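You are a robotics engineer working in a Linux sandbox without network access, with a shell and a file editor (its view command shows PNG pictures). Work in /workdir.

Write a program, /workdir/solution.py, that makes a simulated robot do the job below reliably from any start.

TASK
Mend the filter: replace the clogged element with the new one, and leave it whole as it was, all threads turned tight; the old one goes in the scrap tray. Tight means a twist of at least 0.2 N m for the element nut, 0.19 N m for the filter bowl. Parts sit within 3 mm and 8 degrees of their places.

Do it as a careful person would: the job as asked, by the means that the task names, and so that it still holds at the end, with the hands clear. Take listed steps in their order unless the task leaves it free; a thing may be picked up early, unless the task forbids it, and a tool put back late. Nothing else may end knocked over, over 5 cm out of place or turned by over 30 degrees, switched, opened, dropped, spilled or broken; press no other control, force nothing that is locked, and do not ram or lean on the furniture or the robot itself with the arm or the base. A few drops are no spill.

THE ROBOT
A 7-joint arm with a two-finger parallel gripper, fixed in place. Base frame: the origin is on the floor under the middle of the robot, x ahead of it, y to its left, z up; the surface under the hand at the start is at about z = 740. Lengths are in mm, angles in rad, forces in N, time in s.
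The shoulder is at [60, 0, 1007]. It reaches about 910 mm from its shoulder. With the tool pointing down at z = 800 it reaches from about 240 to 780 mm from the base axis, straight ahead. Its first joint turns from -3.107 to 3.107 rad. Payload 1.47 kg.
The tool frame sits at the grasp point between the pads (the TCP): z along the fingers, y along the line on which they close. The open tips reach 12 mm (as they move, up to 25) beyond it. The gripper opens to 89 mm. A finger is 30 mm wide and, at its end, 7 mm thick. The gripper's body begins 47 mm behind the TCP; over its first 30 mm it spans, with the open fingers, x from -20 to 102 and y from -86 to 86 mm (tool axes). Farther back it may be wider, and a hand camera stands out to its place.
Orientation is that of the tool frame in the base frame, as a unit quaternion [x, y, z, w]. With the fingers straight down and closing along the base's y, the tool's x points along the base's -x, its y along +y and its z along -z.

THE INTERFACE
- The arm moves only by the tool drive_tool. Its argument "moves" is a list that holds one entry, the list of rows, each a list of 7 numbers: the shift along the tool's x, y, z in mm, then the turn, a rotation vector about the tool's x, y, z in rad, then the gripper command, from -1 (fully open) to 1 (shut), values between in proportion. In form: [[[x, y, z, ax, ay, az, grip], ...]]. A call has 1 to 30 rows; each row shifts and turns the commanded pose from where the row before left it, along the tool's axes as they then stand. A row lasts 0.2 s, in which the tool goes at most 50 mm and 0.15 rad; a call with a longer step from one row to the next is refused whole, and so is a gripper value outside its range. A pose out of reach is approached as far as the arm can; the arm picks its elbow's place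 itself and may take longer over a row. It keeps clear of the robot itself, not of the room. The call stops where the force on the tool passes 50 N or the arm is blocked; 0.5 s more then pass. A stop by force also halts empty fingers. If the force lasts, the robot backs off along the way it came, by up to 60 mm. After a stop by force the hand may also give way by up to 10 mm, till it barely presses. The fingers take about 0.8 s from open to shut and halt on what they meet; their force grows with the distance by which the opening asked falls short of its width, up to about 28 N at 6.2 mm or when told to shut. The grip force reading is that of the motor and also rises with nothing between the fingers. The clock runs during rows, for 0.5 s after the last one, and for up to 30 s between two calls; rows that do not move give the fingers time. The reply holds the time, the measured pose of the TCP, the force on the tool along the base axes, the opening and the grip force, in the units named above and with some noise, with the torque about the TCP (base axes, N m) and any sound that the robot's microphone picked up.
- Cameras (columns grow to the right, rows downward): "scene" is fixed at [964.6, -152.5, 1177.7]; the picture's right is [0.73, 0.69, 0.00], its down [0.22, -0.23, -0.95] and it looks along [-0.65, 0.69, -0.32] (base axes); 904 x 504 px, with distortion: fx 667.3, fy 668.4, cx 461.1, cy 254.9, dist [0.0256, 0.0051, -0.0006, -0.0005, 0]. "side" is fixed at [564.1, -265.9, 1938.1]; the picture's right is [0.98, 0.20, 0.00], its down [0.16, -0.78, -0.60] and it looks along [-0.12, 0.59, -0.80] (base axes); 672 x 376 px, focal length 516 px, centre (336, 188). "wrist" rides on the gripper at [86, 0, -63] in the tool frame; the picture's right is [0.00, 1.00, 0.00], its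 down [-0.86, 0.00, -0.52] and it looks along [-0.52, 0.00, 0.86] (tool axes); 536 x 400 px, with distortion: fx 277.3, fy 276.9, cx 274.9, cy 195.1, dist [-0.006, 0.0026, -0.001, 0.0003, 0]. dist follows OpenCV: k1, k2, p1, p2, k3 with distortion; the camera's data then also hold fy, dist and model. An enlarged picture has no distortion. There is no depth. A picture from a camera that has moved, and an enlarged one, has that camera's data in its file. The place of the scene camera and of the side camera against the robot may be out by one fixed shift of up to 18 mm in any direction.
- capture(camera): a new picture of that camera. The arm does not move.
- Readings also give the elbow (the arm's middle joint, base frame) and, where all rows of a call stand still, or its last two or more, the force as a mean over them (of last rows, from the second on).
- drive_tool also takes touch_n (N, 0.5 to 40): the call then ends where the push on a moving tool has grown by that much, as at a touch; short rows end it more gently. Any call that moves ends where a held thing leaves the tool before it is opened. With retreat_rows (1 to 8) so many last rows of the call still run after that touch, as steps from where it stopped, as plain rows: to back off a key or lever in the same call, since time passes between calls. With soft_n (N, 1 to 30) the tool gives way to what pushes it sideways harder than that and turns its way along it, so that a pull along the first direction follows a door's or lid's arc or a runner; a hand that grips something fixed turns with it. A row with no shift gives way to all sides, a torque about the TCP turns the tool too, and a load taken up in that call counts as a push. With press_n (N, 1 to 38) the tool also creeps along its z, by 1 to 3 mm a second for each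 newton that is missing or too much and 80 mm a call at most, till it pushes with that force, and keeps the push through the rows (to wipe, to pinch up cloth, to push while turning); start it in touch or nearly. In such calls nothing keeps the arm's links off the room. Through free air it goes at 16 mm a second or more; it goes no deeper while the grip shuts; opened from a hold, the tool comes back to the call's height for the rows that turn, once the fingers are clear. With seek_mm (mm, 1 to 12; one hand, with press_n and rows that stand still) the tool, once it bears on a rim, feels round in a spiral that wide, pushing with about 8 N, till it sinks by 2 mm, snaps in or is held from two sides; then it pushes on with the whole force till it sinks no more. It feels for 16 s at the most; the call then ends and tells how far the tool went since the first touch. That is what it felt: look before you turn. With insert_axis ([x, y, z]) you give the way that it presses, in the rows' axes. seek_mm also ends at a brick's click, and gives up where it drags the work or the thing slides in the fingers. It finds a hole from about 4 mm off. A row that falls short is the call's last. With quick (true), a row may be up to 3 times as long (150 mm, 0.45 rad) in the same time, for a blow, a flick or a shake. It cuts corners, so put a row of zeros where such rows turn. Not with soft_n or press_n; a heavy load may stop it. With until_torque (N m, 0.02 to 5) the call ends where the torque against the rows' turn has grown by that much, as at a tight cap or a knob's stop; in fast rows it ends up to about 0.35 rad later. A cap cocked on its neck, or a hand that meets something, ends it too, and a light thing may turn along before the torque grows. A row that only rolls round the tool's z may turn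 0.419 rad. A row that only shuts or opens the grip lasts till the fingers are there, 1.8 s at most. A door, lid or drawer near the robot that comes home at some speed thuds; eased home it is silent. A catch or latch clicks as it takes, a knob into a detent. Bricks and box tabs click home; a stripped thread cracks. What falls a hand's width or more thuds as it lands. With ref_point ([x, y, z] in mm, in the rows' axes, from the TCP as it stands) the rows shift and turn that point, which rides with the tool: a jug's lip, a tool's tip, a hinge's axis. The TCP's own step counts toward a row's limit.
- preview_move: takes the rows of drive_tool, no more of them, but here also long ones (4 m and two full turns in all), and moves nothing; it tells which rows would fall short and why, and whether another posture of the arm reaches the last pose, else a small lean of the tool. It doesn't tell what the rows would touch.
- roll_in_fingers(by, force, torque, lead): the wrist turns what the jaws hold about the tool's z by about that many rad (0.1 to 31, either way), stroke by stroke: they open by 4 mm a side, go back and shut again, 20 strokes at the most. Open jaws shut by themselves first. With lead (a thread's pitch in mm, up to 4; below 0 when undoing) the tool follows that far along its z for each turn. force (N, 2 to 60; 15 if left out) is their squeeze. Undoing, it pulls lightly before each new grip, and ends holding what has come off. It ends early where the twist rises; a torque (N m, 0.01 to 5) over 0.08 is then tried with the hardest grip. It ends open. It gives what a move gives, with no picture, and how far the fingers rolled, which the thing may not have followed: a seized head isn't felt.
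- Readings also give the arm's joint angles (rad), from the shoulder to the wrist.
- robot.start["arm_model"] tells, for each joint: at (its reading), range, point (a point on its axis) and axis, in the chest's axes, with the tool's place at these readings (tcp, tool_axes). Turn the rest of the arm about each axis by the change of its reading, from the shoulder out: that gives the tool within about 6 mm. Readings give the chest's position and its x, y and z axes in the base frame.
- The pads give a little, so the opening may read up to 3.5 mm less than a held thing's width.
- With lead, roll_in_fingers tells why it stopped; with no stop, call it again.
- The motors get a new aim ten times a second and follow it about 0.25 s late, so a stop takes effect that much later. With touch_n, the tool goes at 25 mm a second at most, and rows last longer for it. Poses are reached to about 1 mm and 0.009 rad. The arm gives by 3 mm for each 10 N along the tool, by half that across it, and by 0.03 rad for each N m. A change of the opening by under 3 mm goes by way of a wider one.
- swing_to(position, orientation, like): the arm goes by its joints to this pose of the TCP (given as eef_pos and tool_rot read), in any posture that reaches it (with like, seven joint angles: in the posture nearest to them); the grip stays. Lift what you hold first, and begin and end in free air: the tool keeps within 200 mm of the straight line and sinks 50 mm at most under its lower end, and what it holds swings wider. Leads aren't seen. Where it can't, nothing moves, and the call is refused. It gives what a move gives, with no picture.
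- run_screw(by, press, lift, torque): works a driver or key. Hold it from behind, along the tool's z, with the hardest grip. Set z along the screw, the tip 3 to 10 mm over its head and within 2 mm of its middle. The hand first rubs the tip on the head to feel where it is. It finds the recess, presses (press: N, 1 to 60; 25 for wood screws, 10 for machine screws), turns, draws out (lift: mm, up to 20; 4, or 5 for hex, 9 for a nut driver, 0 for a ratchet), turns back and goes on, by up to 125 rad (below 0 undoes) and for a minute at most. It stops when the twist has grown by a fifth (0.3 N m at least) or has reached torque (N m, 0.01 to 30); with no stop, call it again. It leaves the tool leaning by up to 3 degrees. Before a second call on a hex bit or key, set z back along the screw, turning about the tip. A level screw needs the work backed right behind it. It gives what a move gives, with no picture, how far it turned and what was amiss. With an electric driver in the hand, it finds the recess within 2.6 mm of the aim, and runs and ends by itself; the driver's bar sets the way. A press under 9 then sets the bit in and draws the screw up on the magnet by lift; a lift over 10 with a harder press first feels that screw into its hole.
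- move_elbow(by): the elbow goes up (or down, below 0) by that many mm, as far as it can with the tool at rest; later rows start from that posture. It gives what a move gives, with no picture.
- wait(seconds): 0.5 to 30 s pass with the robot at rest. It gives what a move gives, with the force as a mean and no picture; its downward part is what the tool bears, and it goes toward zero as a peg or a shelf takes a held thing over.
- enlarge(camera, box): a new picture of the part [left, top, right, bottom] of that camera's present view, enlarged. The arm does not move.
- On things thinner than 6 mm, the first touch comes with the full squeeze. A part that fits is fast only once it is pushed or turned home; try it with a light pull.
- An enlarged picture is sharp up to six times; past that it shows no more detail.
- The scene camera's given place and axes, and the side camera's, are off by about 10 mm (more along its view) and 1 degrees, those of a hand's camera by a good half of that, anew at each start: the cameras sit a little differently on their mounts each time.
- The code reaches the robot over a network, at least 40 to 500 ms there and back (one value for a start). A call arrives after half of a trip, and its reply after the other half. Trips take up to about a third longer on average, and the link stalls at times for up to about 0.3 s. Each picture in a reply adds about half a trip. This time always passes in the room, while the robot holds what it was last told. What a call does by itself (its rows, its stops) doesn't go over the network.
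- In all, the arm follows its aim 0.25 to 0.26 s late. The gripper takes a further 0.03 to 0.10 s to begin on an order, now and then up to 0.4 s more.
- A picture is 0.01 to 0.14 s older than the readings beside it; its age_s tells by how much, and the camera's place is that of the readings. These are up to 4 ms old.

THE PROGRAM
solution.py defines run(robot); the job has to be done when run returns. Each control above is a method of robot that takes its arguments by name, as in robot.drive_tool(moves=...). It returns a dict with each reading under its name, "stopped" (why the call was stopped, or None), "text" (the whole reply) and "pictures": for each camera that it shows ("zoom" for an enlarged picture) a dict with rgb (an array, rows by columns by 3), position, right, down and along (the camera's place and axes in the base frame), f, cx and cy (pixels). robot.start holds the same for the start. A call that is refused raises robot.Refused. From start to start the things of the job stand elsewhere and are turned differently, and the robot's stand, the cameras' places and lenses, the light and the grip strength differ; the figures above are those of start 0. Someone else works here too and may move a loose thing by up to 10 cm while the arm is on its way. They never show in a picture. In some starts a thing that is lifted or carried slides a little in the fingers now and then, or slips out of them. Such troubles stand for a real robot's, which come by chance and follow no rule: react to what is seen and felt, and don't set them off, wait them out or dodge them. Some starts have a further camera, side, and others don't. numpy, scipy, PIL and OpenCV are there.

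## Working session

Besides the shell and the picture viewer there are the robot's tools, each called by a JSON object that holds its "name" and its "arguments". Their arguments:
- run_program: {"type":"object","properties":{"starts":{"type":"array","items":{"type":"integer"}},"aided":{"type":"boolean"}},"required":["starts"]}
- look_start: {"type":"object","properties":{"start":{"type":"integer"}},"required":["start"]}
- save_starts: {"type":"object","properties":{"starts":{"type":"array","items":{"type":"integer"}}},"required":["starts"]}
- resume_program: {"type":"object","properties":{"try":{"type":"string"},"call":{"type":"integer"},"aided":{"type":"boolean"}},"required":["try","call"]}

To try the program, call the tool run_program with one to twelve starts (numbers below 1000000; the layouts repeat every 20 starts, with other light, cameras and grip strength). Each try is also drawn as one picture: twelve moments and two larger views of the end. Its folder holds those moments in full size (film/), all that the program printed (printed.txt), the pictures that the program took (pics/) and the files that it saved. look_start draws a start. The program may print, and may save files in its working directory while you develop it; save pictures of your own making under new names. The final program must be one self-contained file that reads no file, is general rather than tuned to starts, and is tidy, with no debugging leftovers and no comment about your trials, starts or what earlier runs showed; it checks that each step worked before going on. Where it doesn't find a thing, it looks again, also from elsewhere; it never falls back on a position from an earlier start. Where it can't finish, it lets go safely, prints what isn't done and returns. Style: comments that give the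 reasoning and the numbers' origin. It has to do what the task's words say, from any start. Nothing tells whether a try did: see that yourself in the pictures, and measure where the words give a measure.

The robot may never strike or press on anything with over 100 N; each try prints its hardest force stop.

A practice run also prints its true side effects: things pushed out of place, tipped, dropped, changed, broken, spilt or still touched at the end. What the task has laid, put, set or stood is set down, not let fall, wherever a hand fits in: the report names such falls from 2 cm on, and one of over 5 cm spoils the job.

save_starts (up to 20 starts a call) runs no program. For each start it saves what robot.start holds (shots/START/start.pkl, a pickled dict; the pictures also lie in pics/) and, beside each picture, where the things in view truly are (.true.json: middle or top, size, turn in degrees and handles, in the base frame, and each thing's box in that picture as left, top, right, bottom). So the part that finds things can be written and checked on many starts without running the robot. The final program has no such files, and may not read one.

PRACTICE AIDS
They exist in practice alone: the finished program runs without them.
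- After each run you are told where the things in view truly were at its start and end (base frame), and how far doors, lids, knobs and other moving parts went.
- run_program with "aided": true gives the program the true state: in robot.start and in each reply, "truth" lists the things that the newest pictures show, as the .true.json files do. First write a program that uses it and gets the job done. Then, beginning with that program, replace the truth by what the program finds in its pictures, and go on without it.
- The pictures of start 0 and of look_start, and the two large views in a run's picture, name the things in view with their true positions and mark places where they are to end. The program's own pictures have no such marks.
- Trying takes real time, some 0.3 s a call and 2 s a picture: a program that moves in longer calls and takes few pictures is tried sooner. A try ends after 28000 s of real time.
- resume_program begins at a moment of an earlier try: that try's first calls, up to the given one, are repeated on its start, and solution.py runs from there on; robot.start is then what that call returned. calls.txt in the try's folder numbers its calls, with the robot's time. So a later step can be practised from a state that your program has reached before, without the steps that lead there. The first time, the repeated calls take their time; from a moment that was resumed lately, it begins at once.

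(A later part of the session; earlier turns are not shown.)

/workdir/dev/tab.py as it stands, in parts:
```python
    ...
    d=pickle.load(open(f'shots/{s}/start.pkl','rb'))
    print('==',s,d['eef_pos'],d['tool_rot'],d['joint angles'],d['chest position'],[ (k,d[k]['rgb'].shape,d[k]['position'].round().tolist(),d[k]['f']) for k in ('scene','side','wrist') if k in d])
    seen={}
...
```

View /workdir/dev/all_scene.png

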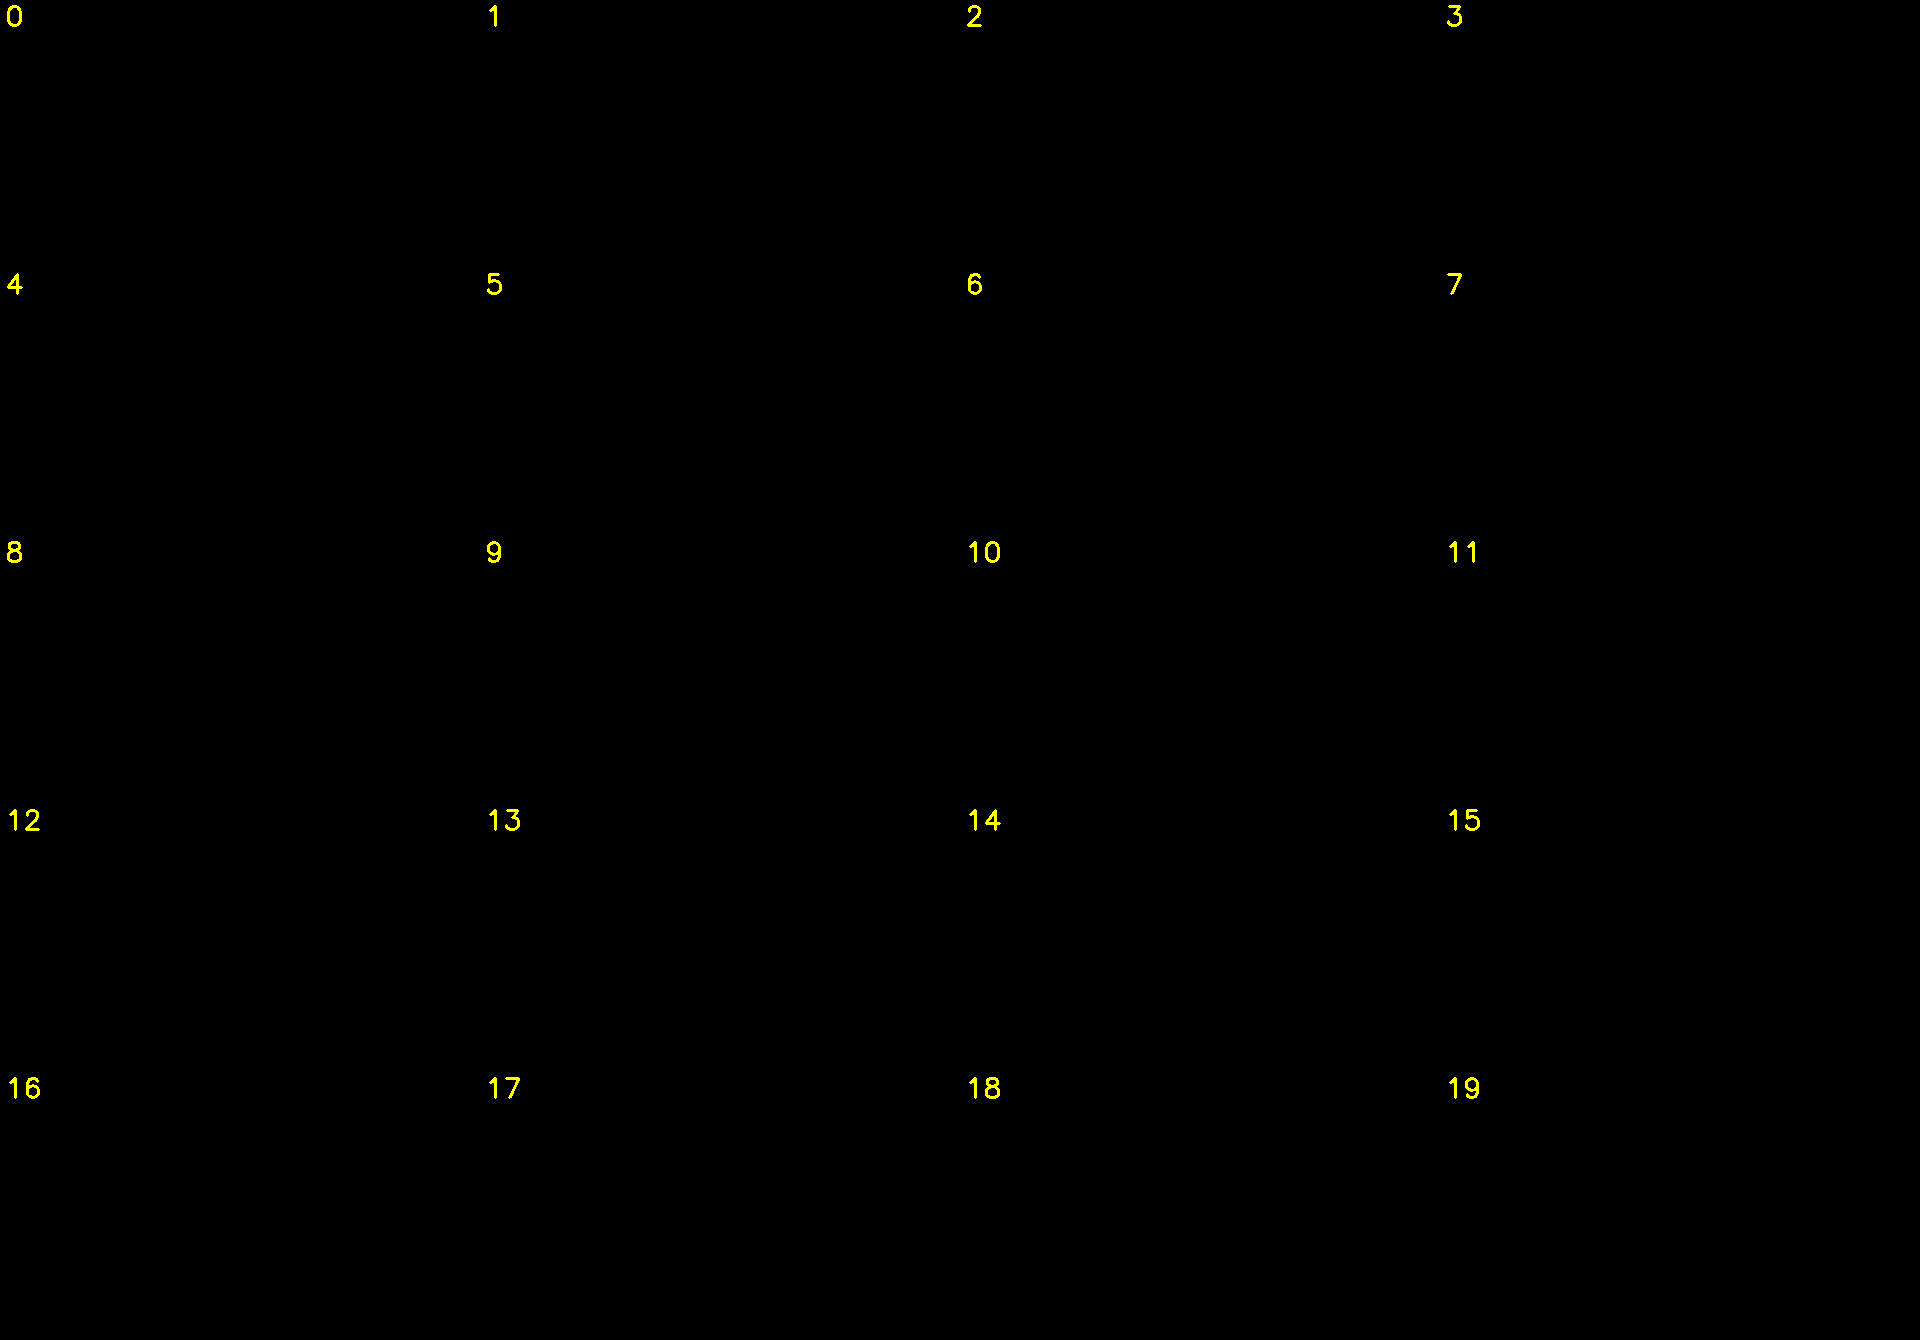

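View /workdir/dev/all_wrist.png

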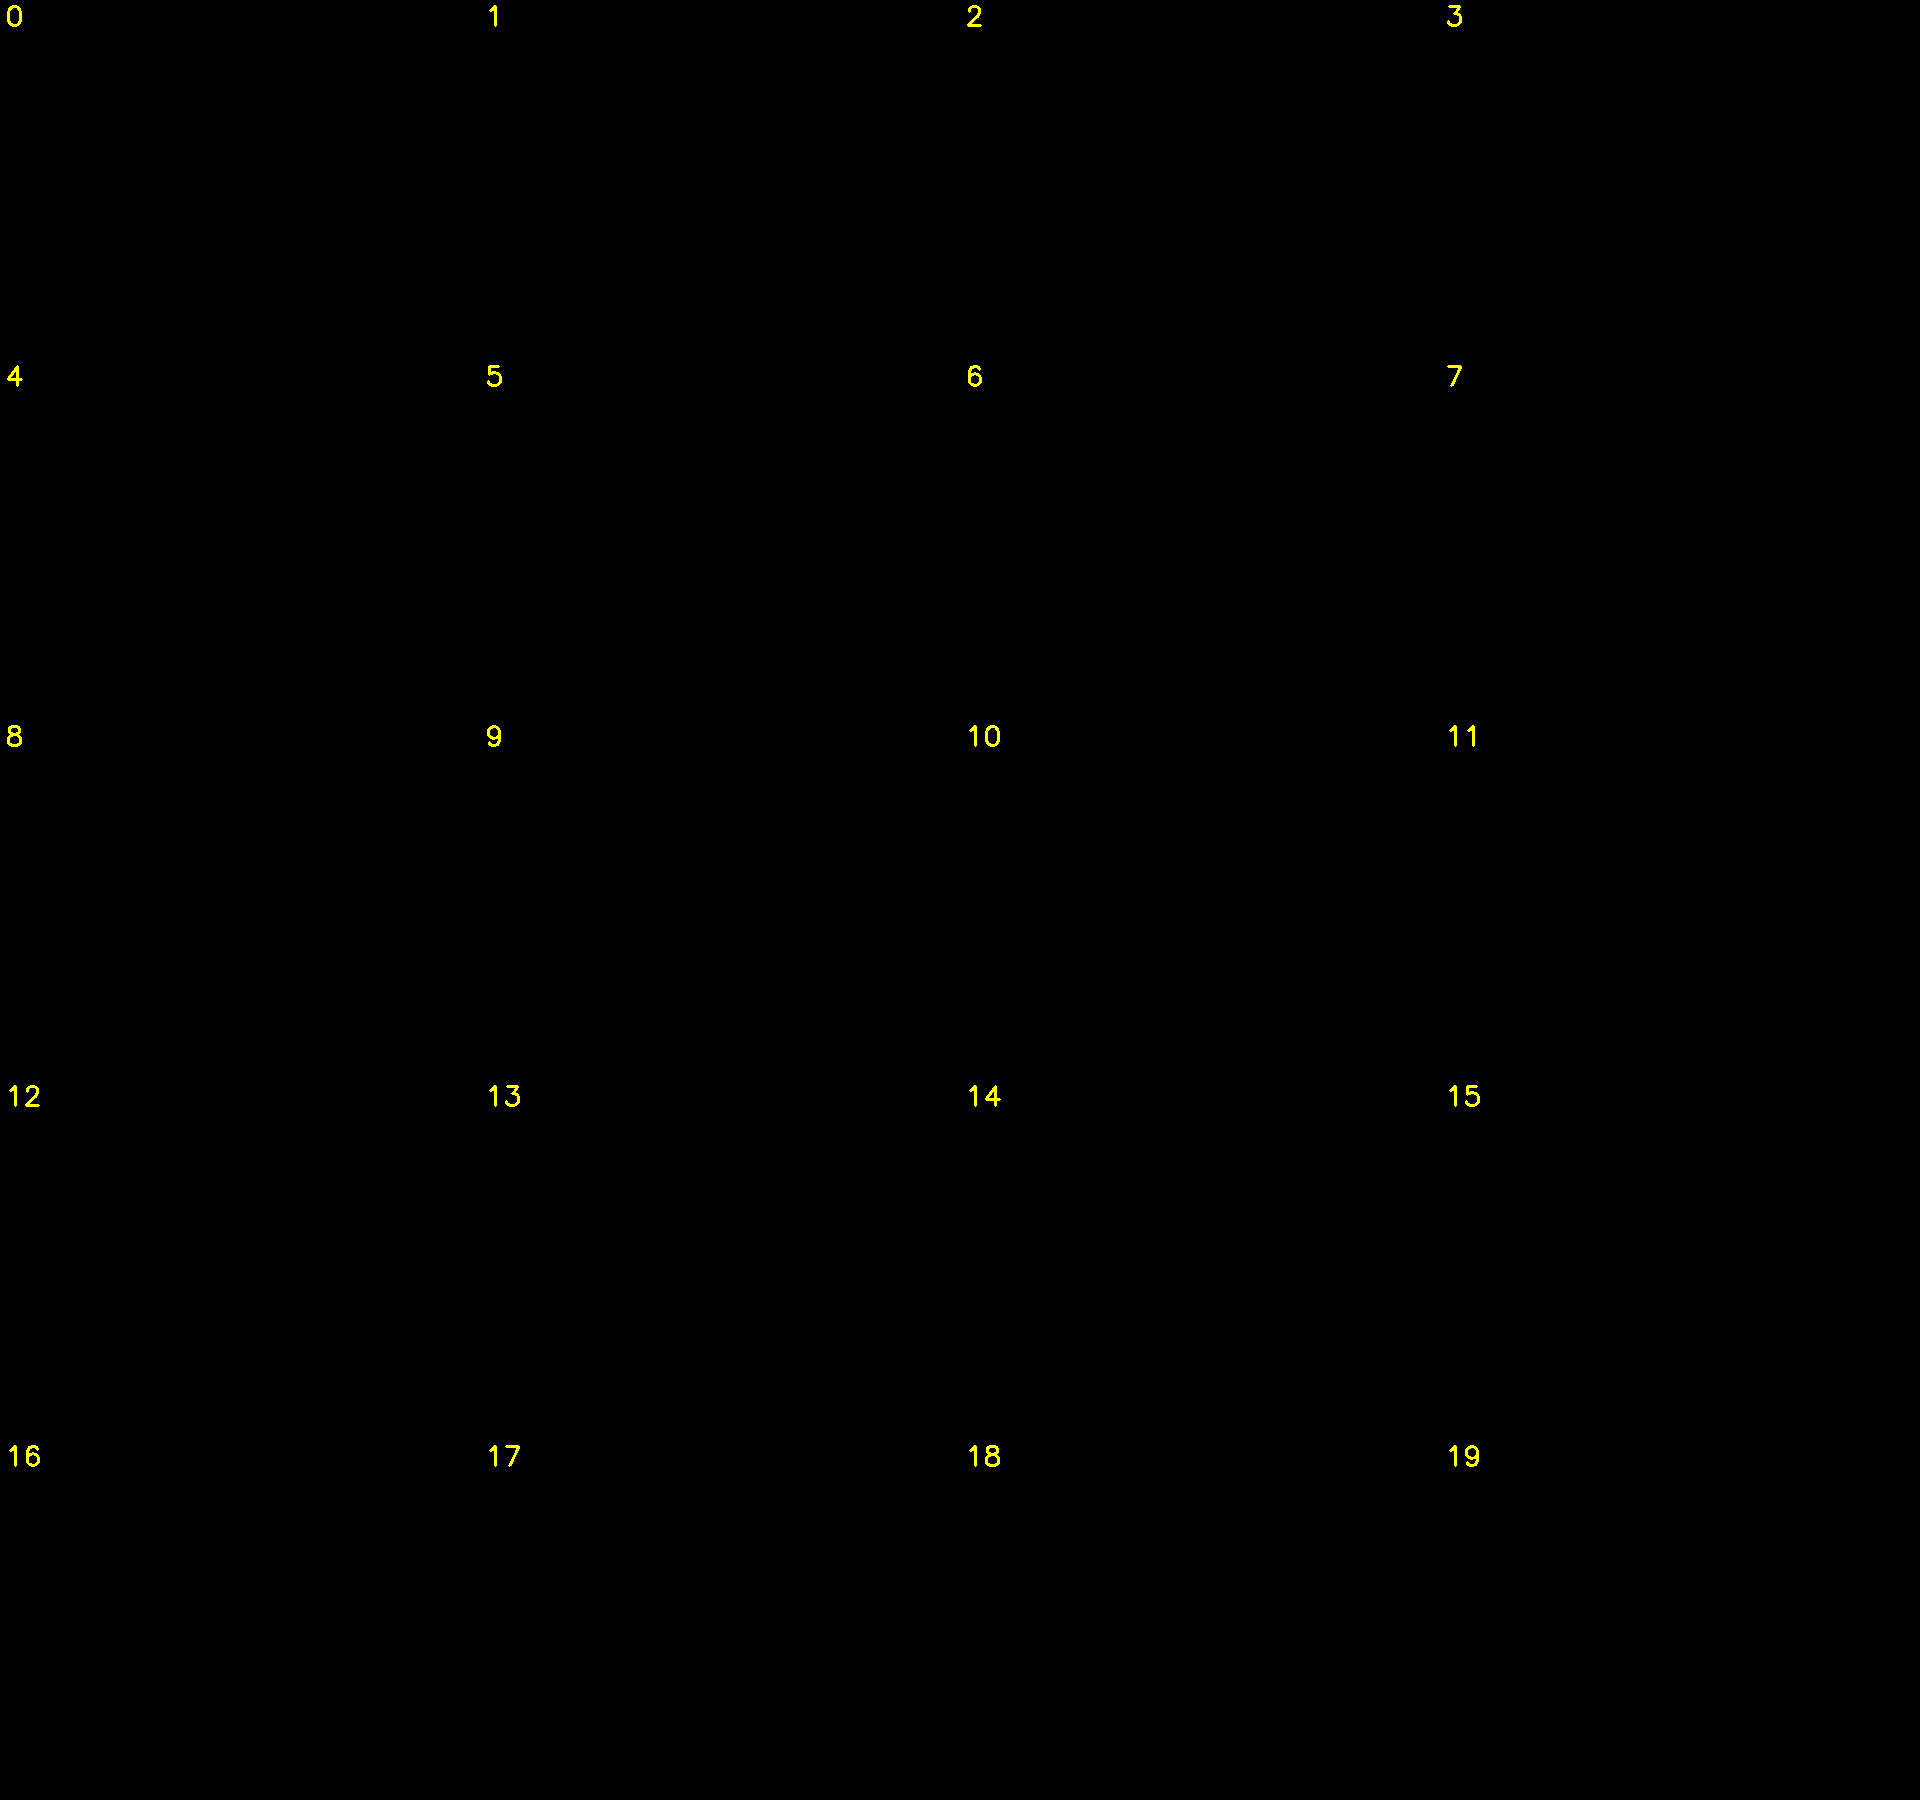

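```bash
cd /workdir; python3 - <<'E'
import pickle,cv2,numpy as np
for cam in ('scene','wrist','side'):
  ims=[]
  for s in range(20):
    d=pickle.load(open(f'/workdir/shots/{s}/start.pkl','rb'))['pictures']
    im=d[cam]['rgb'] if cam in d else np.zeros((300,400,3),np.uint8)
    if cam=='scene': print(s,[(k,d[k]['rgb'].shape[:2],d[k]['position'].round().tolist(),d[k]['f']) for k in d])
    im=cv2.resize(im,(480,int(480*(0.75 if cam=='wrist' else 0.56))),interpolation=cv2.INTER_AREA)
    cv2.putText(im,str(s),(5,25),0,0.9,(255,255,0),2)
    ims.append(im)
  g=np.vstack([np.hstack(ims[i:i+4]) for i in range(0,20,4)])
  cv2.imwrite(f'/workdir/dev/all_{cam}.png',g[...,::-1])
E
```

```text
0 [('scene', (504, 904), [965.0, -152.0, 1178.0], 667.3), ('wrist', (400, 536), [191.0, 327.0, 1102.0], 277.3), ('side', (376, 672), [564.0, -266.0, 1938.0], 516.5)]
1 [('scene', (504, 904), [541.0, -395.0, 1164.0], 676.8), ('wrist', (400, 536), [386.0, 16.0, 1165.0], 277.3), ('side', (376, 672), [737.0, -12.0, 1609.0], 484.6)]
2 [('scene', (504, 904), [499.0, -503.0, 1405.0], 676.8), ('wrist', (400, 536), [-164.0, 401.0, 1151.0], 277.3), ('side', (376, 672), [446.0, 101.0, 1613.0], 516.5)]
3 [('scene', (504, 904), [103.0, -736.0, 1244.0], 676.8), ('wrist', (400, 536), [304.0, 43.0, 1174.0], 277.3), ('side', (376, 672), [-97.0, -1318.0, 1704.0], 516.5)]
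4 [('scene', (504, 904), [-143.0, -466.0, 1196.0], 676.8), ('wrist', (400, 536), [281.0, 321.0, 1199.0], 277.3), ('side', (376, 672), [-233.0, -958.0, 1954.0], 516.5)]
5 [('scene', (504, 904), [993.0, -404.0, 1162.0], 676.8), ('wrist', (400, 536), [314.0, 354.0, 1144.0], 277.3), ('side', (376, 672), [491.0, -157.0, 1366.0], 516.5)]
6 [('scene', (504, 904), [-140.0, -418.0, 1260.0], 676.8), ('wrist', (400, 536), [235.0, 246.0, 1208.0], 277.3), ('side', (376, 672), [-511.0, -910.0, 1714.0], 516.5)]
7 [('scene', (504, 904), [435.0, -560.0, 1272.0], 676.8), ('wrist', (400, 536), [160.0, 318.0, 1117.0], 277.3), ('side', (376, 672), [701.0, 89.0, 1477.0], 514.7)]
8 [('scene', (504, 904), [38.0, -595.0, 1161.0], 676.8), ('wrist', (400, 536), [280.0, 329.0, 1195.0], 277.3), ('side', (376, 672), [135.0, -684.0, 1790.0], 516.5)]
9 [('scene', (504, 904), [868.0, -309.0, 1122.0], 676.8), ('wrist', (400, 536), [341.0, 85.0, 1166.0], 277.3), ('side', (376, 672), [630.0, -344.0, 1899.0], 516.5)]
10 [('scene', (504, 904), [390.0, -351.0, 1196.0], 676.8), ('wrist', (400, 536), [323.0, 60.0, 1174.0], 277.3), ('side', (376, 672), [595.0, -381.0, 1790.0], 516.5)]
11 [('scene', (504, 904), [550.0, -649.0, 1367.0], 676.8), ('wrist', (400, 536), [42.0, 429.0, 1140.0], 277.3), ('side', (376, 672), [369.0, -90.0, 1559.0], 516.5)]
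12 [('scene', (504, 904), [967.0, -289.0, 1145.0], 676.8), ('wrist', (400, 536), [163.0, 269.0, 1112.0], 277.3), ('side', (376, 672), [1014.0, -810.0, 1897.0], 516.5)]
13 [('scene', (504, 904), [1037.0, -529.0, 1307.0], 676.8), ('wrist', (400, 536), [-66.0, 364.0, 1208.0], 277.3), ('side', (376, 672), [1244.0, -1137.0, 2079.0], 516.5)]
14 [('scene', (504, 904), [371.0, -379.0, 1192.0], 676.8), ('wrist', (400, 536), [390.0, 244.0, 1169.0], 277.3), ('side', (376, 672), [825.0, 167.0, 1578.0], 411.0)]
15 [('scene', (504, 904), [-209.0, 541.0, 1195.0], 676.8), ('wrist', (400, 536), [294.0, 375.0, 1134.0], 277.3), ('side', (376, 672), [193.0, -538.0, 1344.0], 494.0)]
16 [('scene', (504, 904), [558.0, -173.0, 1145.0], 648.6), ('wrist', (400, 536), [259.0, 406.0, 1207.0], 277.3), ('side', (376, 672), [398.0, -752.0, 1746.0], 516.5)]
17 [('scene', (504, 904), [250.0, -599.0, 1210.0], 627.4), ('wrist', (400, 536), [323.0, 343.0, 1112.0], 277.3), ('side', (376, 672), [245.0, -523.0, 1860.0], 516.5)]
18 [('scene', (504, 904), [160.0, -540.0, 1075.0], 637.4), ('wrist', (400, 536), [310.0, 239.0, 1175.0], 277.3), ('side', (376, 672), [137.0, -512.0, 1792.0], 516.5)]
19 [('scene', (504, 904), [300.0, -1062.0, 1370.0], 676.8), ('wrist', (400, 536), [279.0, 98.0, 1141.0], 277.3), ('side', (376, 672), [-17.0, -1047.0, 1995.0], 516.5)]
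```

View /workdir/dev/all_scene.png

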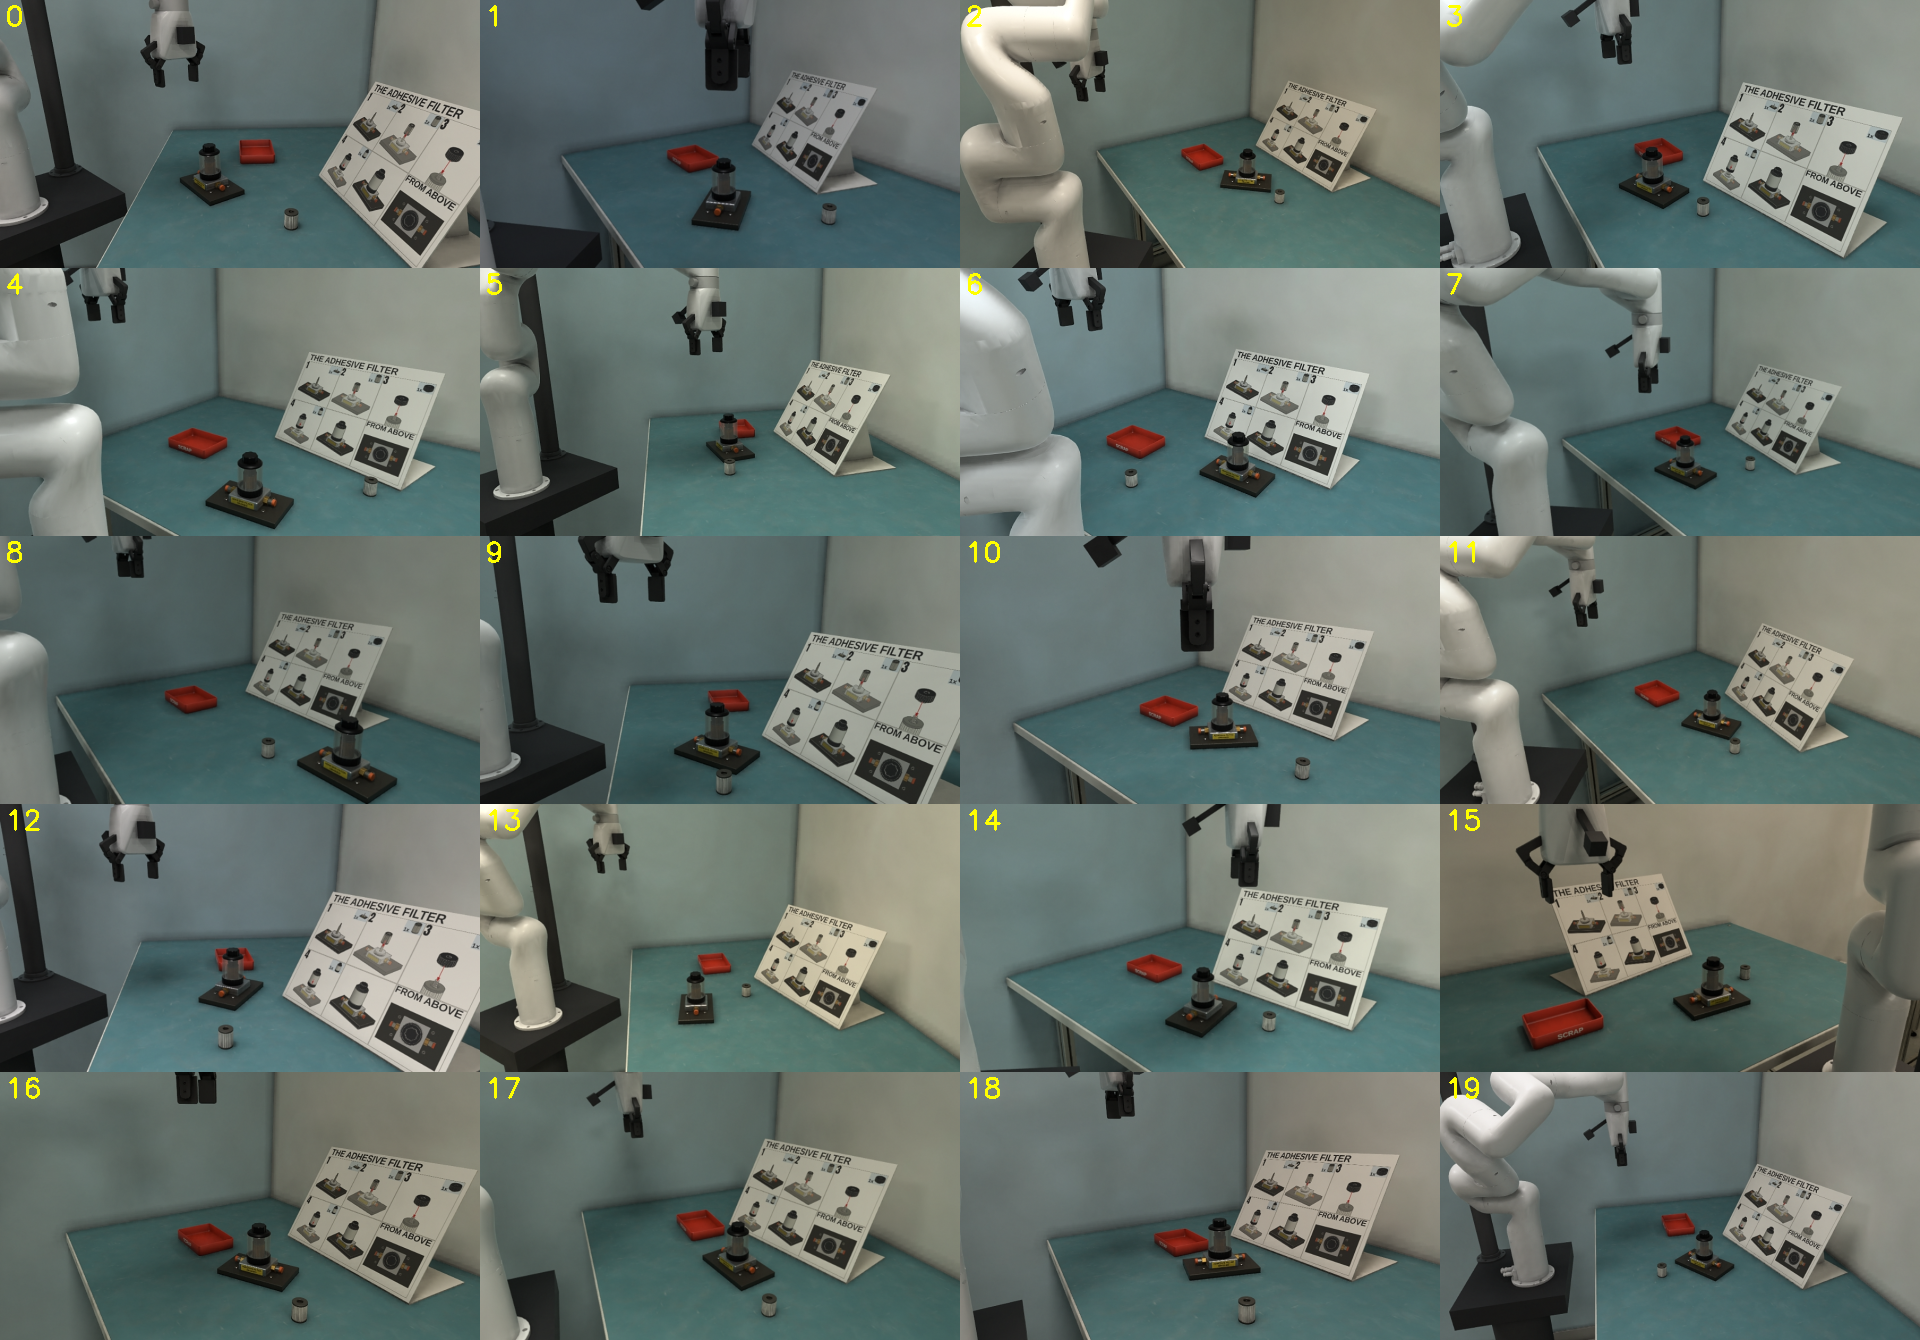

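View /workdir/dev/all_wrist.png

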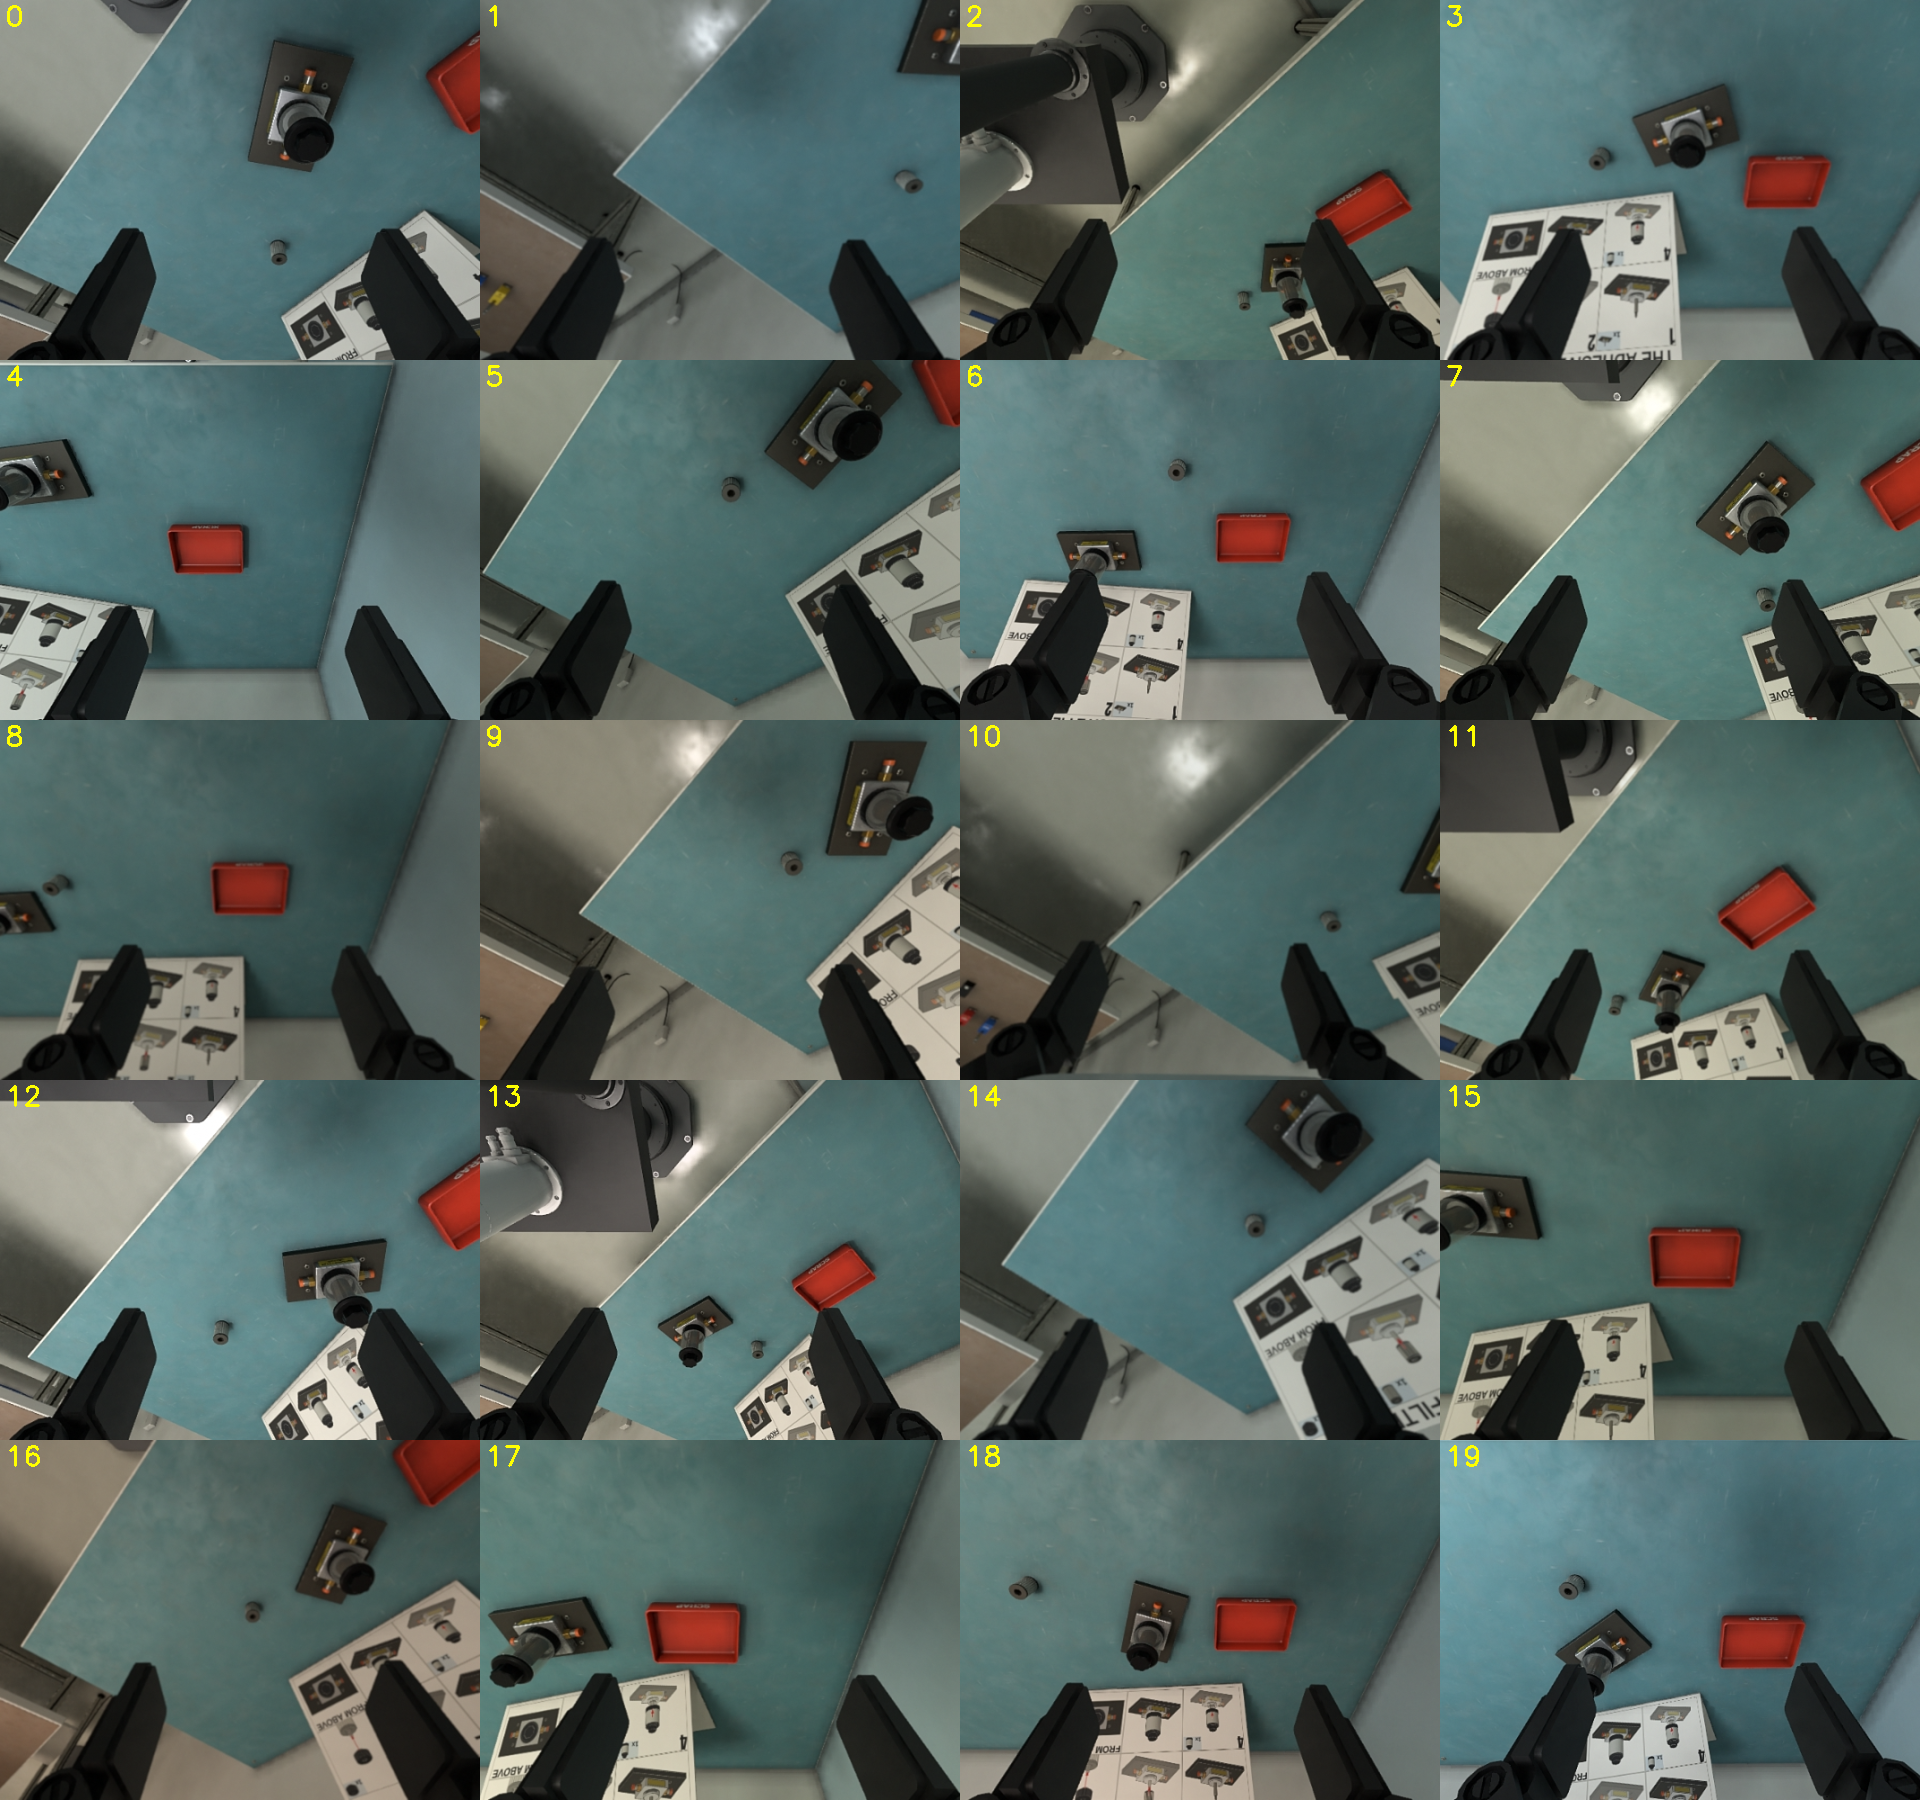

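```bash
cd /workdir; cat > solution.py <<'E'
import numpy as np
def run(robot):
    tr={t['name']:t for t in robot.start['truth'] if 'centre' in t} if isinstance(robot.start['truth'],list) else None
    print(robot.start['truth'])
    r=robot.enlarge(camera='scene',box=[480,160,810,425])
    print(r['text'], {k:(v.shape if hasattr(v,'shape') else v) for k,v in r['pictures']['zoom'].items()})
    r=robot.enlarge(camera='scene',box=[380,290,530,440])
    print(r['text'], {k:(v.shape if hasattr(v,'shape') else v) for k,v in r['pictures']['zoom'].items()})
    r=robot.enlarge(camera='scene',box=[550,375,620,445])
    print(r['text'], {k:(v.shape if hasattr(v,'shape') else v) for k,v in r['pictures']['zoom'].items()})
    r=robot.drive_tool(moves=[[[0,0,0,0,0,0,-1]]*2])
    print(r.keys(), r['text'])
    r=robot.capture(camera='wrist')
    print(r.keys(), r['text'])
E
```

```text
(no output)
```

{"name": "run_program", "arguments": {"starts": [14], "aided": true}}

```text
start 14: the program ran to its end; ended at 1 s after 5 calls; force stops 0; side effects: none; picture: runs/002_start14/film.png
truly, at the start (base frame, mm): filter head middle [414.0, 400.0, 787.0], turned -126.0 degrees; new element middle [564.0, 332.0, 759.0], turned 11.0 degrees; element nut middle [414.0, 400.0, 829.0], turned -126.0 degrees; filter bowl middle [414.0, 400.0, 819.0], turned -126.0 degrees; clogged element middle [414.0, 400.0, 803.0], turned -126.0 degrees; scrap tray top [275.0, 684.0, 744.0], turned -45.0 degrees; filter leaflet middle [665.0, 523.0, 873.0], turned -44.0 degrees
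truly, at the end (base frame, mm): filter head middle [414.0, 400.0, 787.0], turned -126.0 degrees; new element middle [564.0, 332.0, 759.0], turned 11.0 degrees; element nut middle [414.0, 400.0, 829.0], turned -126.0 degrees; filter bowl middle [414.0, 400.0, 819.0], turned -126.0 degrees; clogged element middle [414.0, 400.0, 803.0], turned -126.0 degrees; scrap tray top [275.0, 684.0, 744.0], turned -45.0 degrees; filter leaflet middle [665.0, 523.0, 873.0], turned -44.0 degrees
[{'name': 'filter head', 'centre': [414.0, 400.0, 787.0], 'size': [170.0, 104.0, 94.0], 'yaw': -126.0, 'tilt': 0, 'foot_top_z': [740.0, 834.0]}, {'name': 'new element', 'centre': [564.0, 332.0, 759.0], 'size': [30.0, 30.0, 38.0], 'yaw': 11.0, 'tilt': 0, 'foot_top_z': [740.0, 778.0]}, {'name': 'element nut', 'centre': [414.0, 400.0, 829.0], 'size': [27.0, 26.0, 15.0], 'yaw': -126.0, 'tilt': 0, 'foot_top_z': [822.0, 837.0]}, {'name': 'filter bowl', 'centre': [414.0, 400.0, 819.0], 'size': [58.0, 57.0, 90.0], 'yaw': -126.0, 'tilt': 0, 'foot_top_z': [774.0, 864.0]}, {'name': 'clogged element', 'centre': [414.0, 400.0, 803.0], 'size': [30.0, 30.0, 38.0], 'yaw': -126.0, 'tilt': 0, 'foot_top_z': [784.0, 822.0]}, {'name': 'scrap tray', 'top': [275.0, 684.0, 744.0], 'size': [132.0, 92.0], 'yaw': -45.0}, {'name': 'filter leaflet', 'centre': [665.0, 523.0, 873.0], 'size': [420.0, 193.0, 265.0], 'yaw': -44.0, 'tilt': 0, 'foot_top_z': [740.0, 1005.0]}]
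1.92 times; it has an f, cx and cy of its own {'position': (3,), 'right': (3,), 'down': (3,), 'along': (3,), 'f': 1297.0, 'cx': 101.6, 'cy': 181.3, 'age_s': 0.109, 'rgb': (506, 904, 3)}
3.39 times; it has an f, cx and cy of its own {'position': (3,), 'right': (3,), 'down': (3,), 'along': (3,), 'f': 2293.0, 'cx': 472.5, 'cy': -118.8, 'age_s': 0.119, 'rgb': (506, 904, 3)}
7.26 times; it has an f, cx and cy of its own {'position': (3,), 'right': (3,), 'down': (3,), 'along': (3,), 'f': 4916.6, 'cx': -446.8, 'cy': -870.0, 'age_s': 0.119, 'rgb': (506, 904, 3)}
dict_keys(['stopped', 'text', 'time_s', 'eef_pos', 'tool_rot', 'contact_force', 'mean force', 'moment', 'opening', 'grasp_force', 'joint angles', 'elbow', "joints allow a turn about the tool's z of", 'chest position', 'chest axes', 'truth', 'pictures']) time_s: 1.3
eef_pos: [475.0, 244.3, 1106.1]
tool_rot: [0.0, 1.0, 0.0, 0.0]
contact_force: [-0.5, 0.5, -0.5]
mean force: [-0.04, -0.06, -0.2]
moment: [-0.01, 0.01, 0.02]
opening: 89.0
grasp_force: 0.1
joint angles: [0.445, 0.021, 0.089, 1.62, -0.002, 1.503, -2.608]
elbow: [112.5, 27.9, 1297.9]
joints allow a turn about the tool's z of: [5.585, -0.349]
chest position: [0.1, -0.2, 1007.0]
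chest axes: [[1.0, 0.0, 0.0], [0.0, 1.0, 0.0], [0.0, 0.0, 1.0]]
dict_keys(['stopped', 'text', 'taken', 'truth', 'pictures']) taken
```

```bash
cd /workdir; ls -R runs/002_start14; cat runs/002_start14/calls.txt
```

```text
runs/002_start14:
calls.txt
film
film.png
pics
printed.txt
solution.py

runs/002_start14/film:
00_0s.png
01_0s.png
02_0s.png
03_0s.png
04_0s.png
05_0s.png
06_1s.png
07_1s.png
08_1s.png
09_1s.png
10_1s.png
11_1s.png

runs/002_start14/pics:
000_scene.json
000_scene.png
000_side.json
000_side.png
000_wrist.json
000_wrist.png
001_zoom.json
001_zoom.png
002_zoom.json
002_zoom.png
003_zoom.json
003_zoom.png
005_wrist.json
005_wrist.png
1 0.1 s enlarge
2 0.2 s enlarge
3 0.3 s enlarge
4 1.3 s drive_tool
5 1.3 s capture
```

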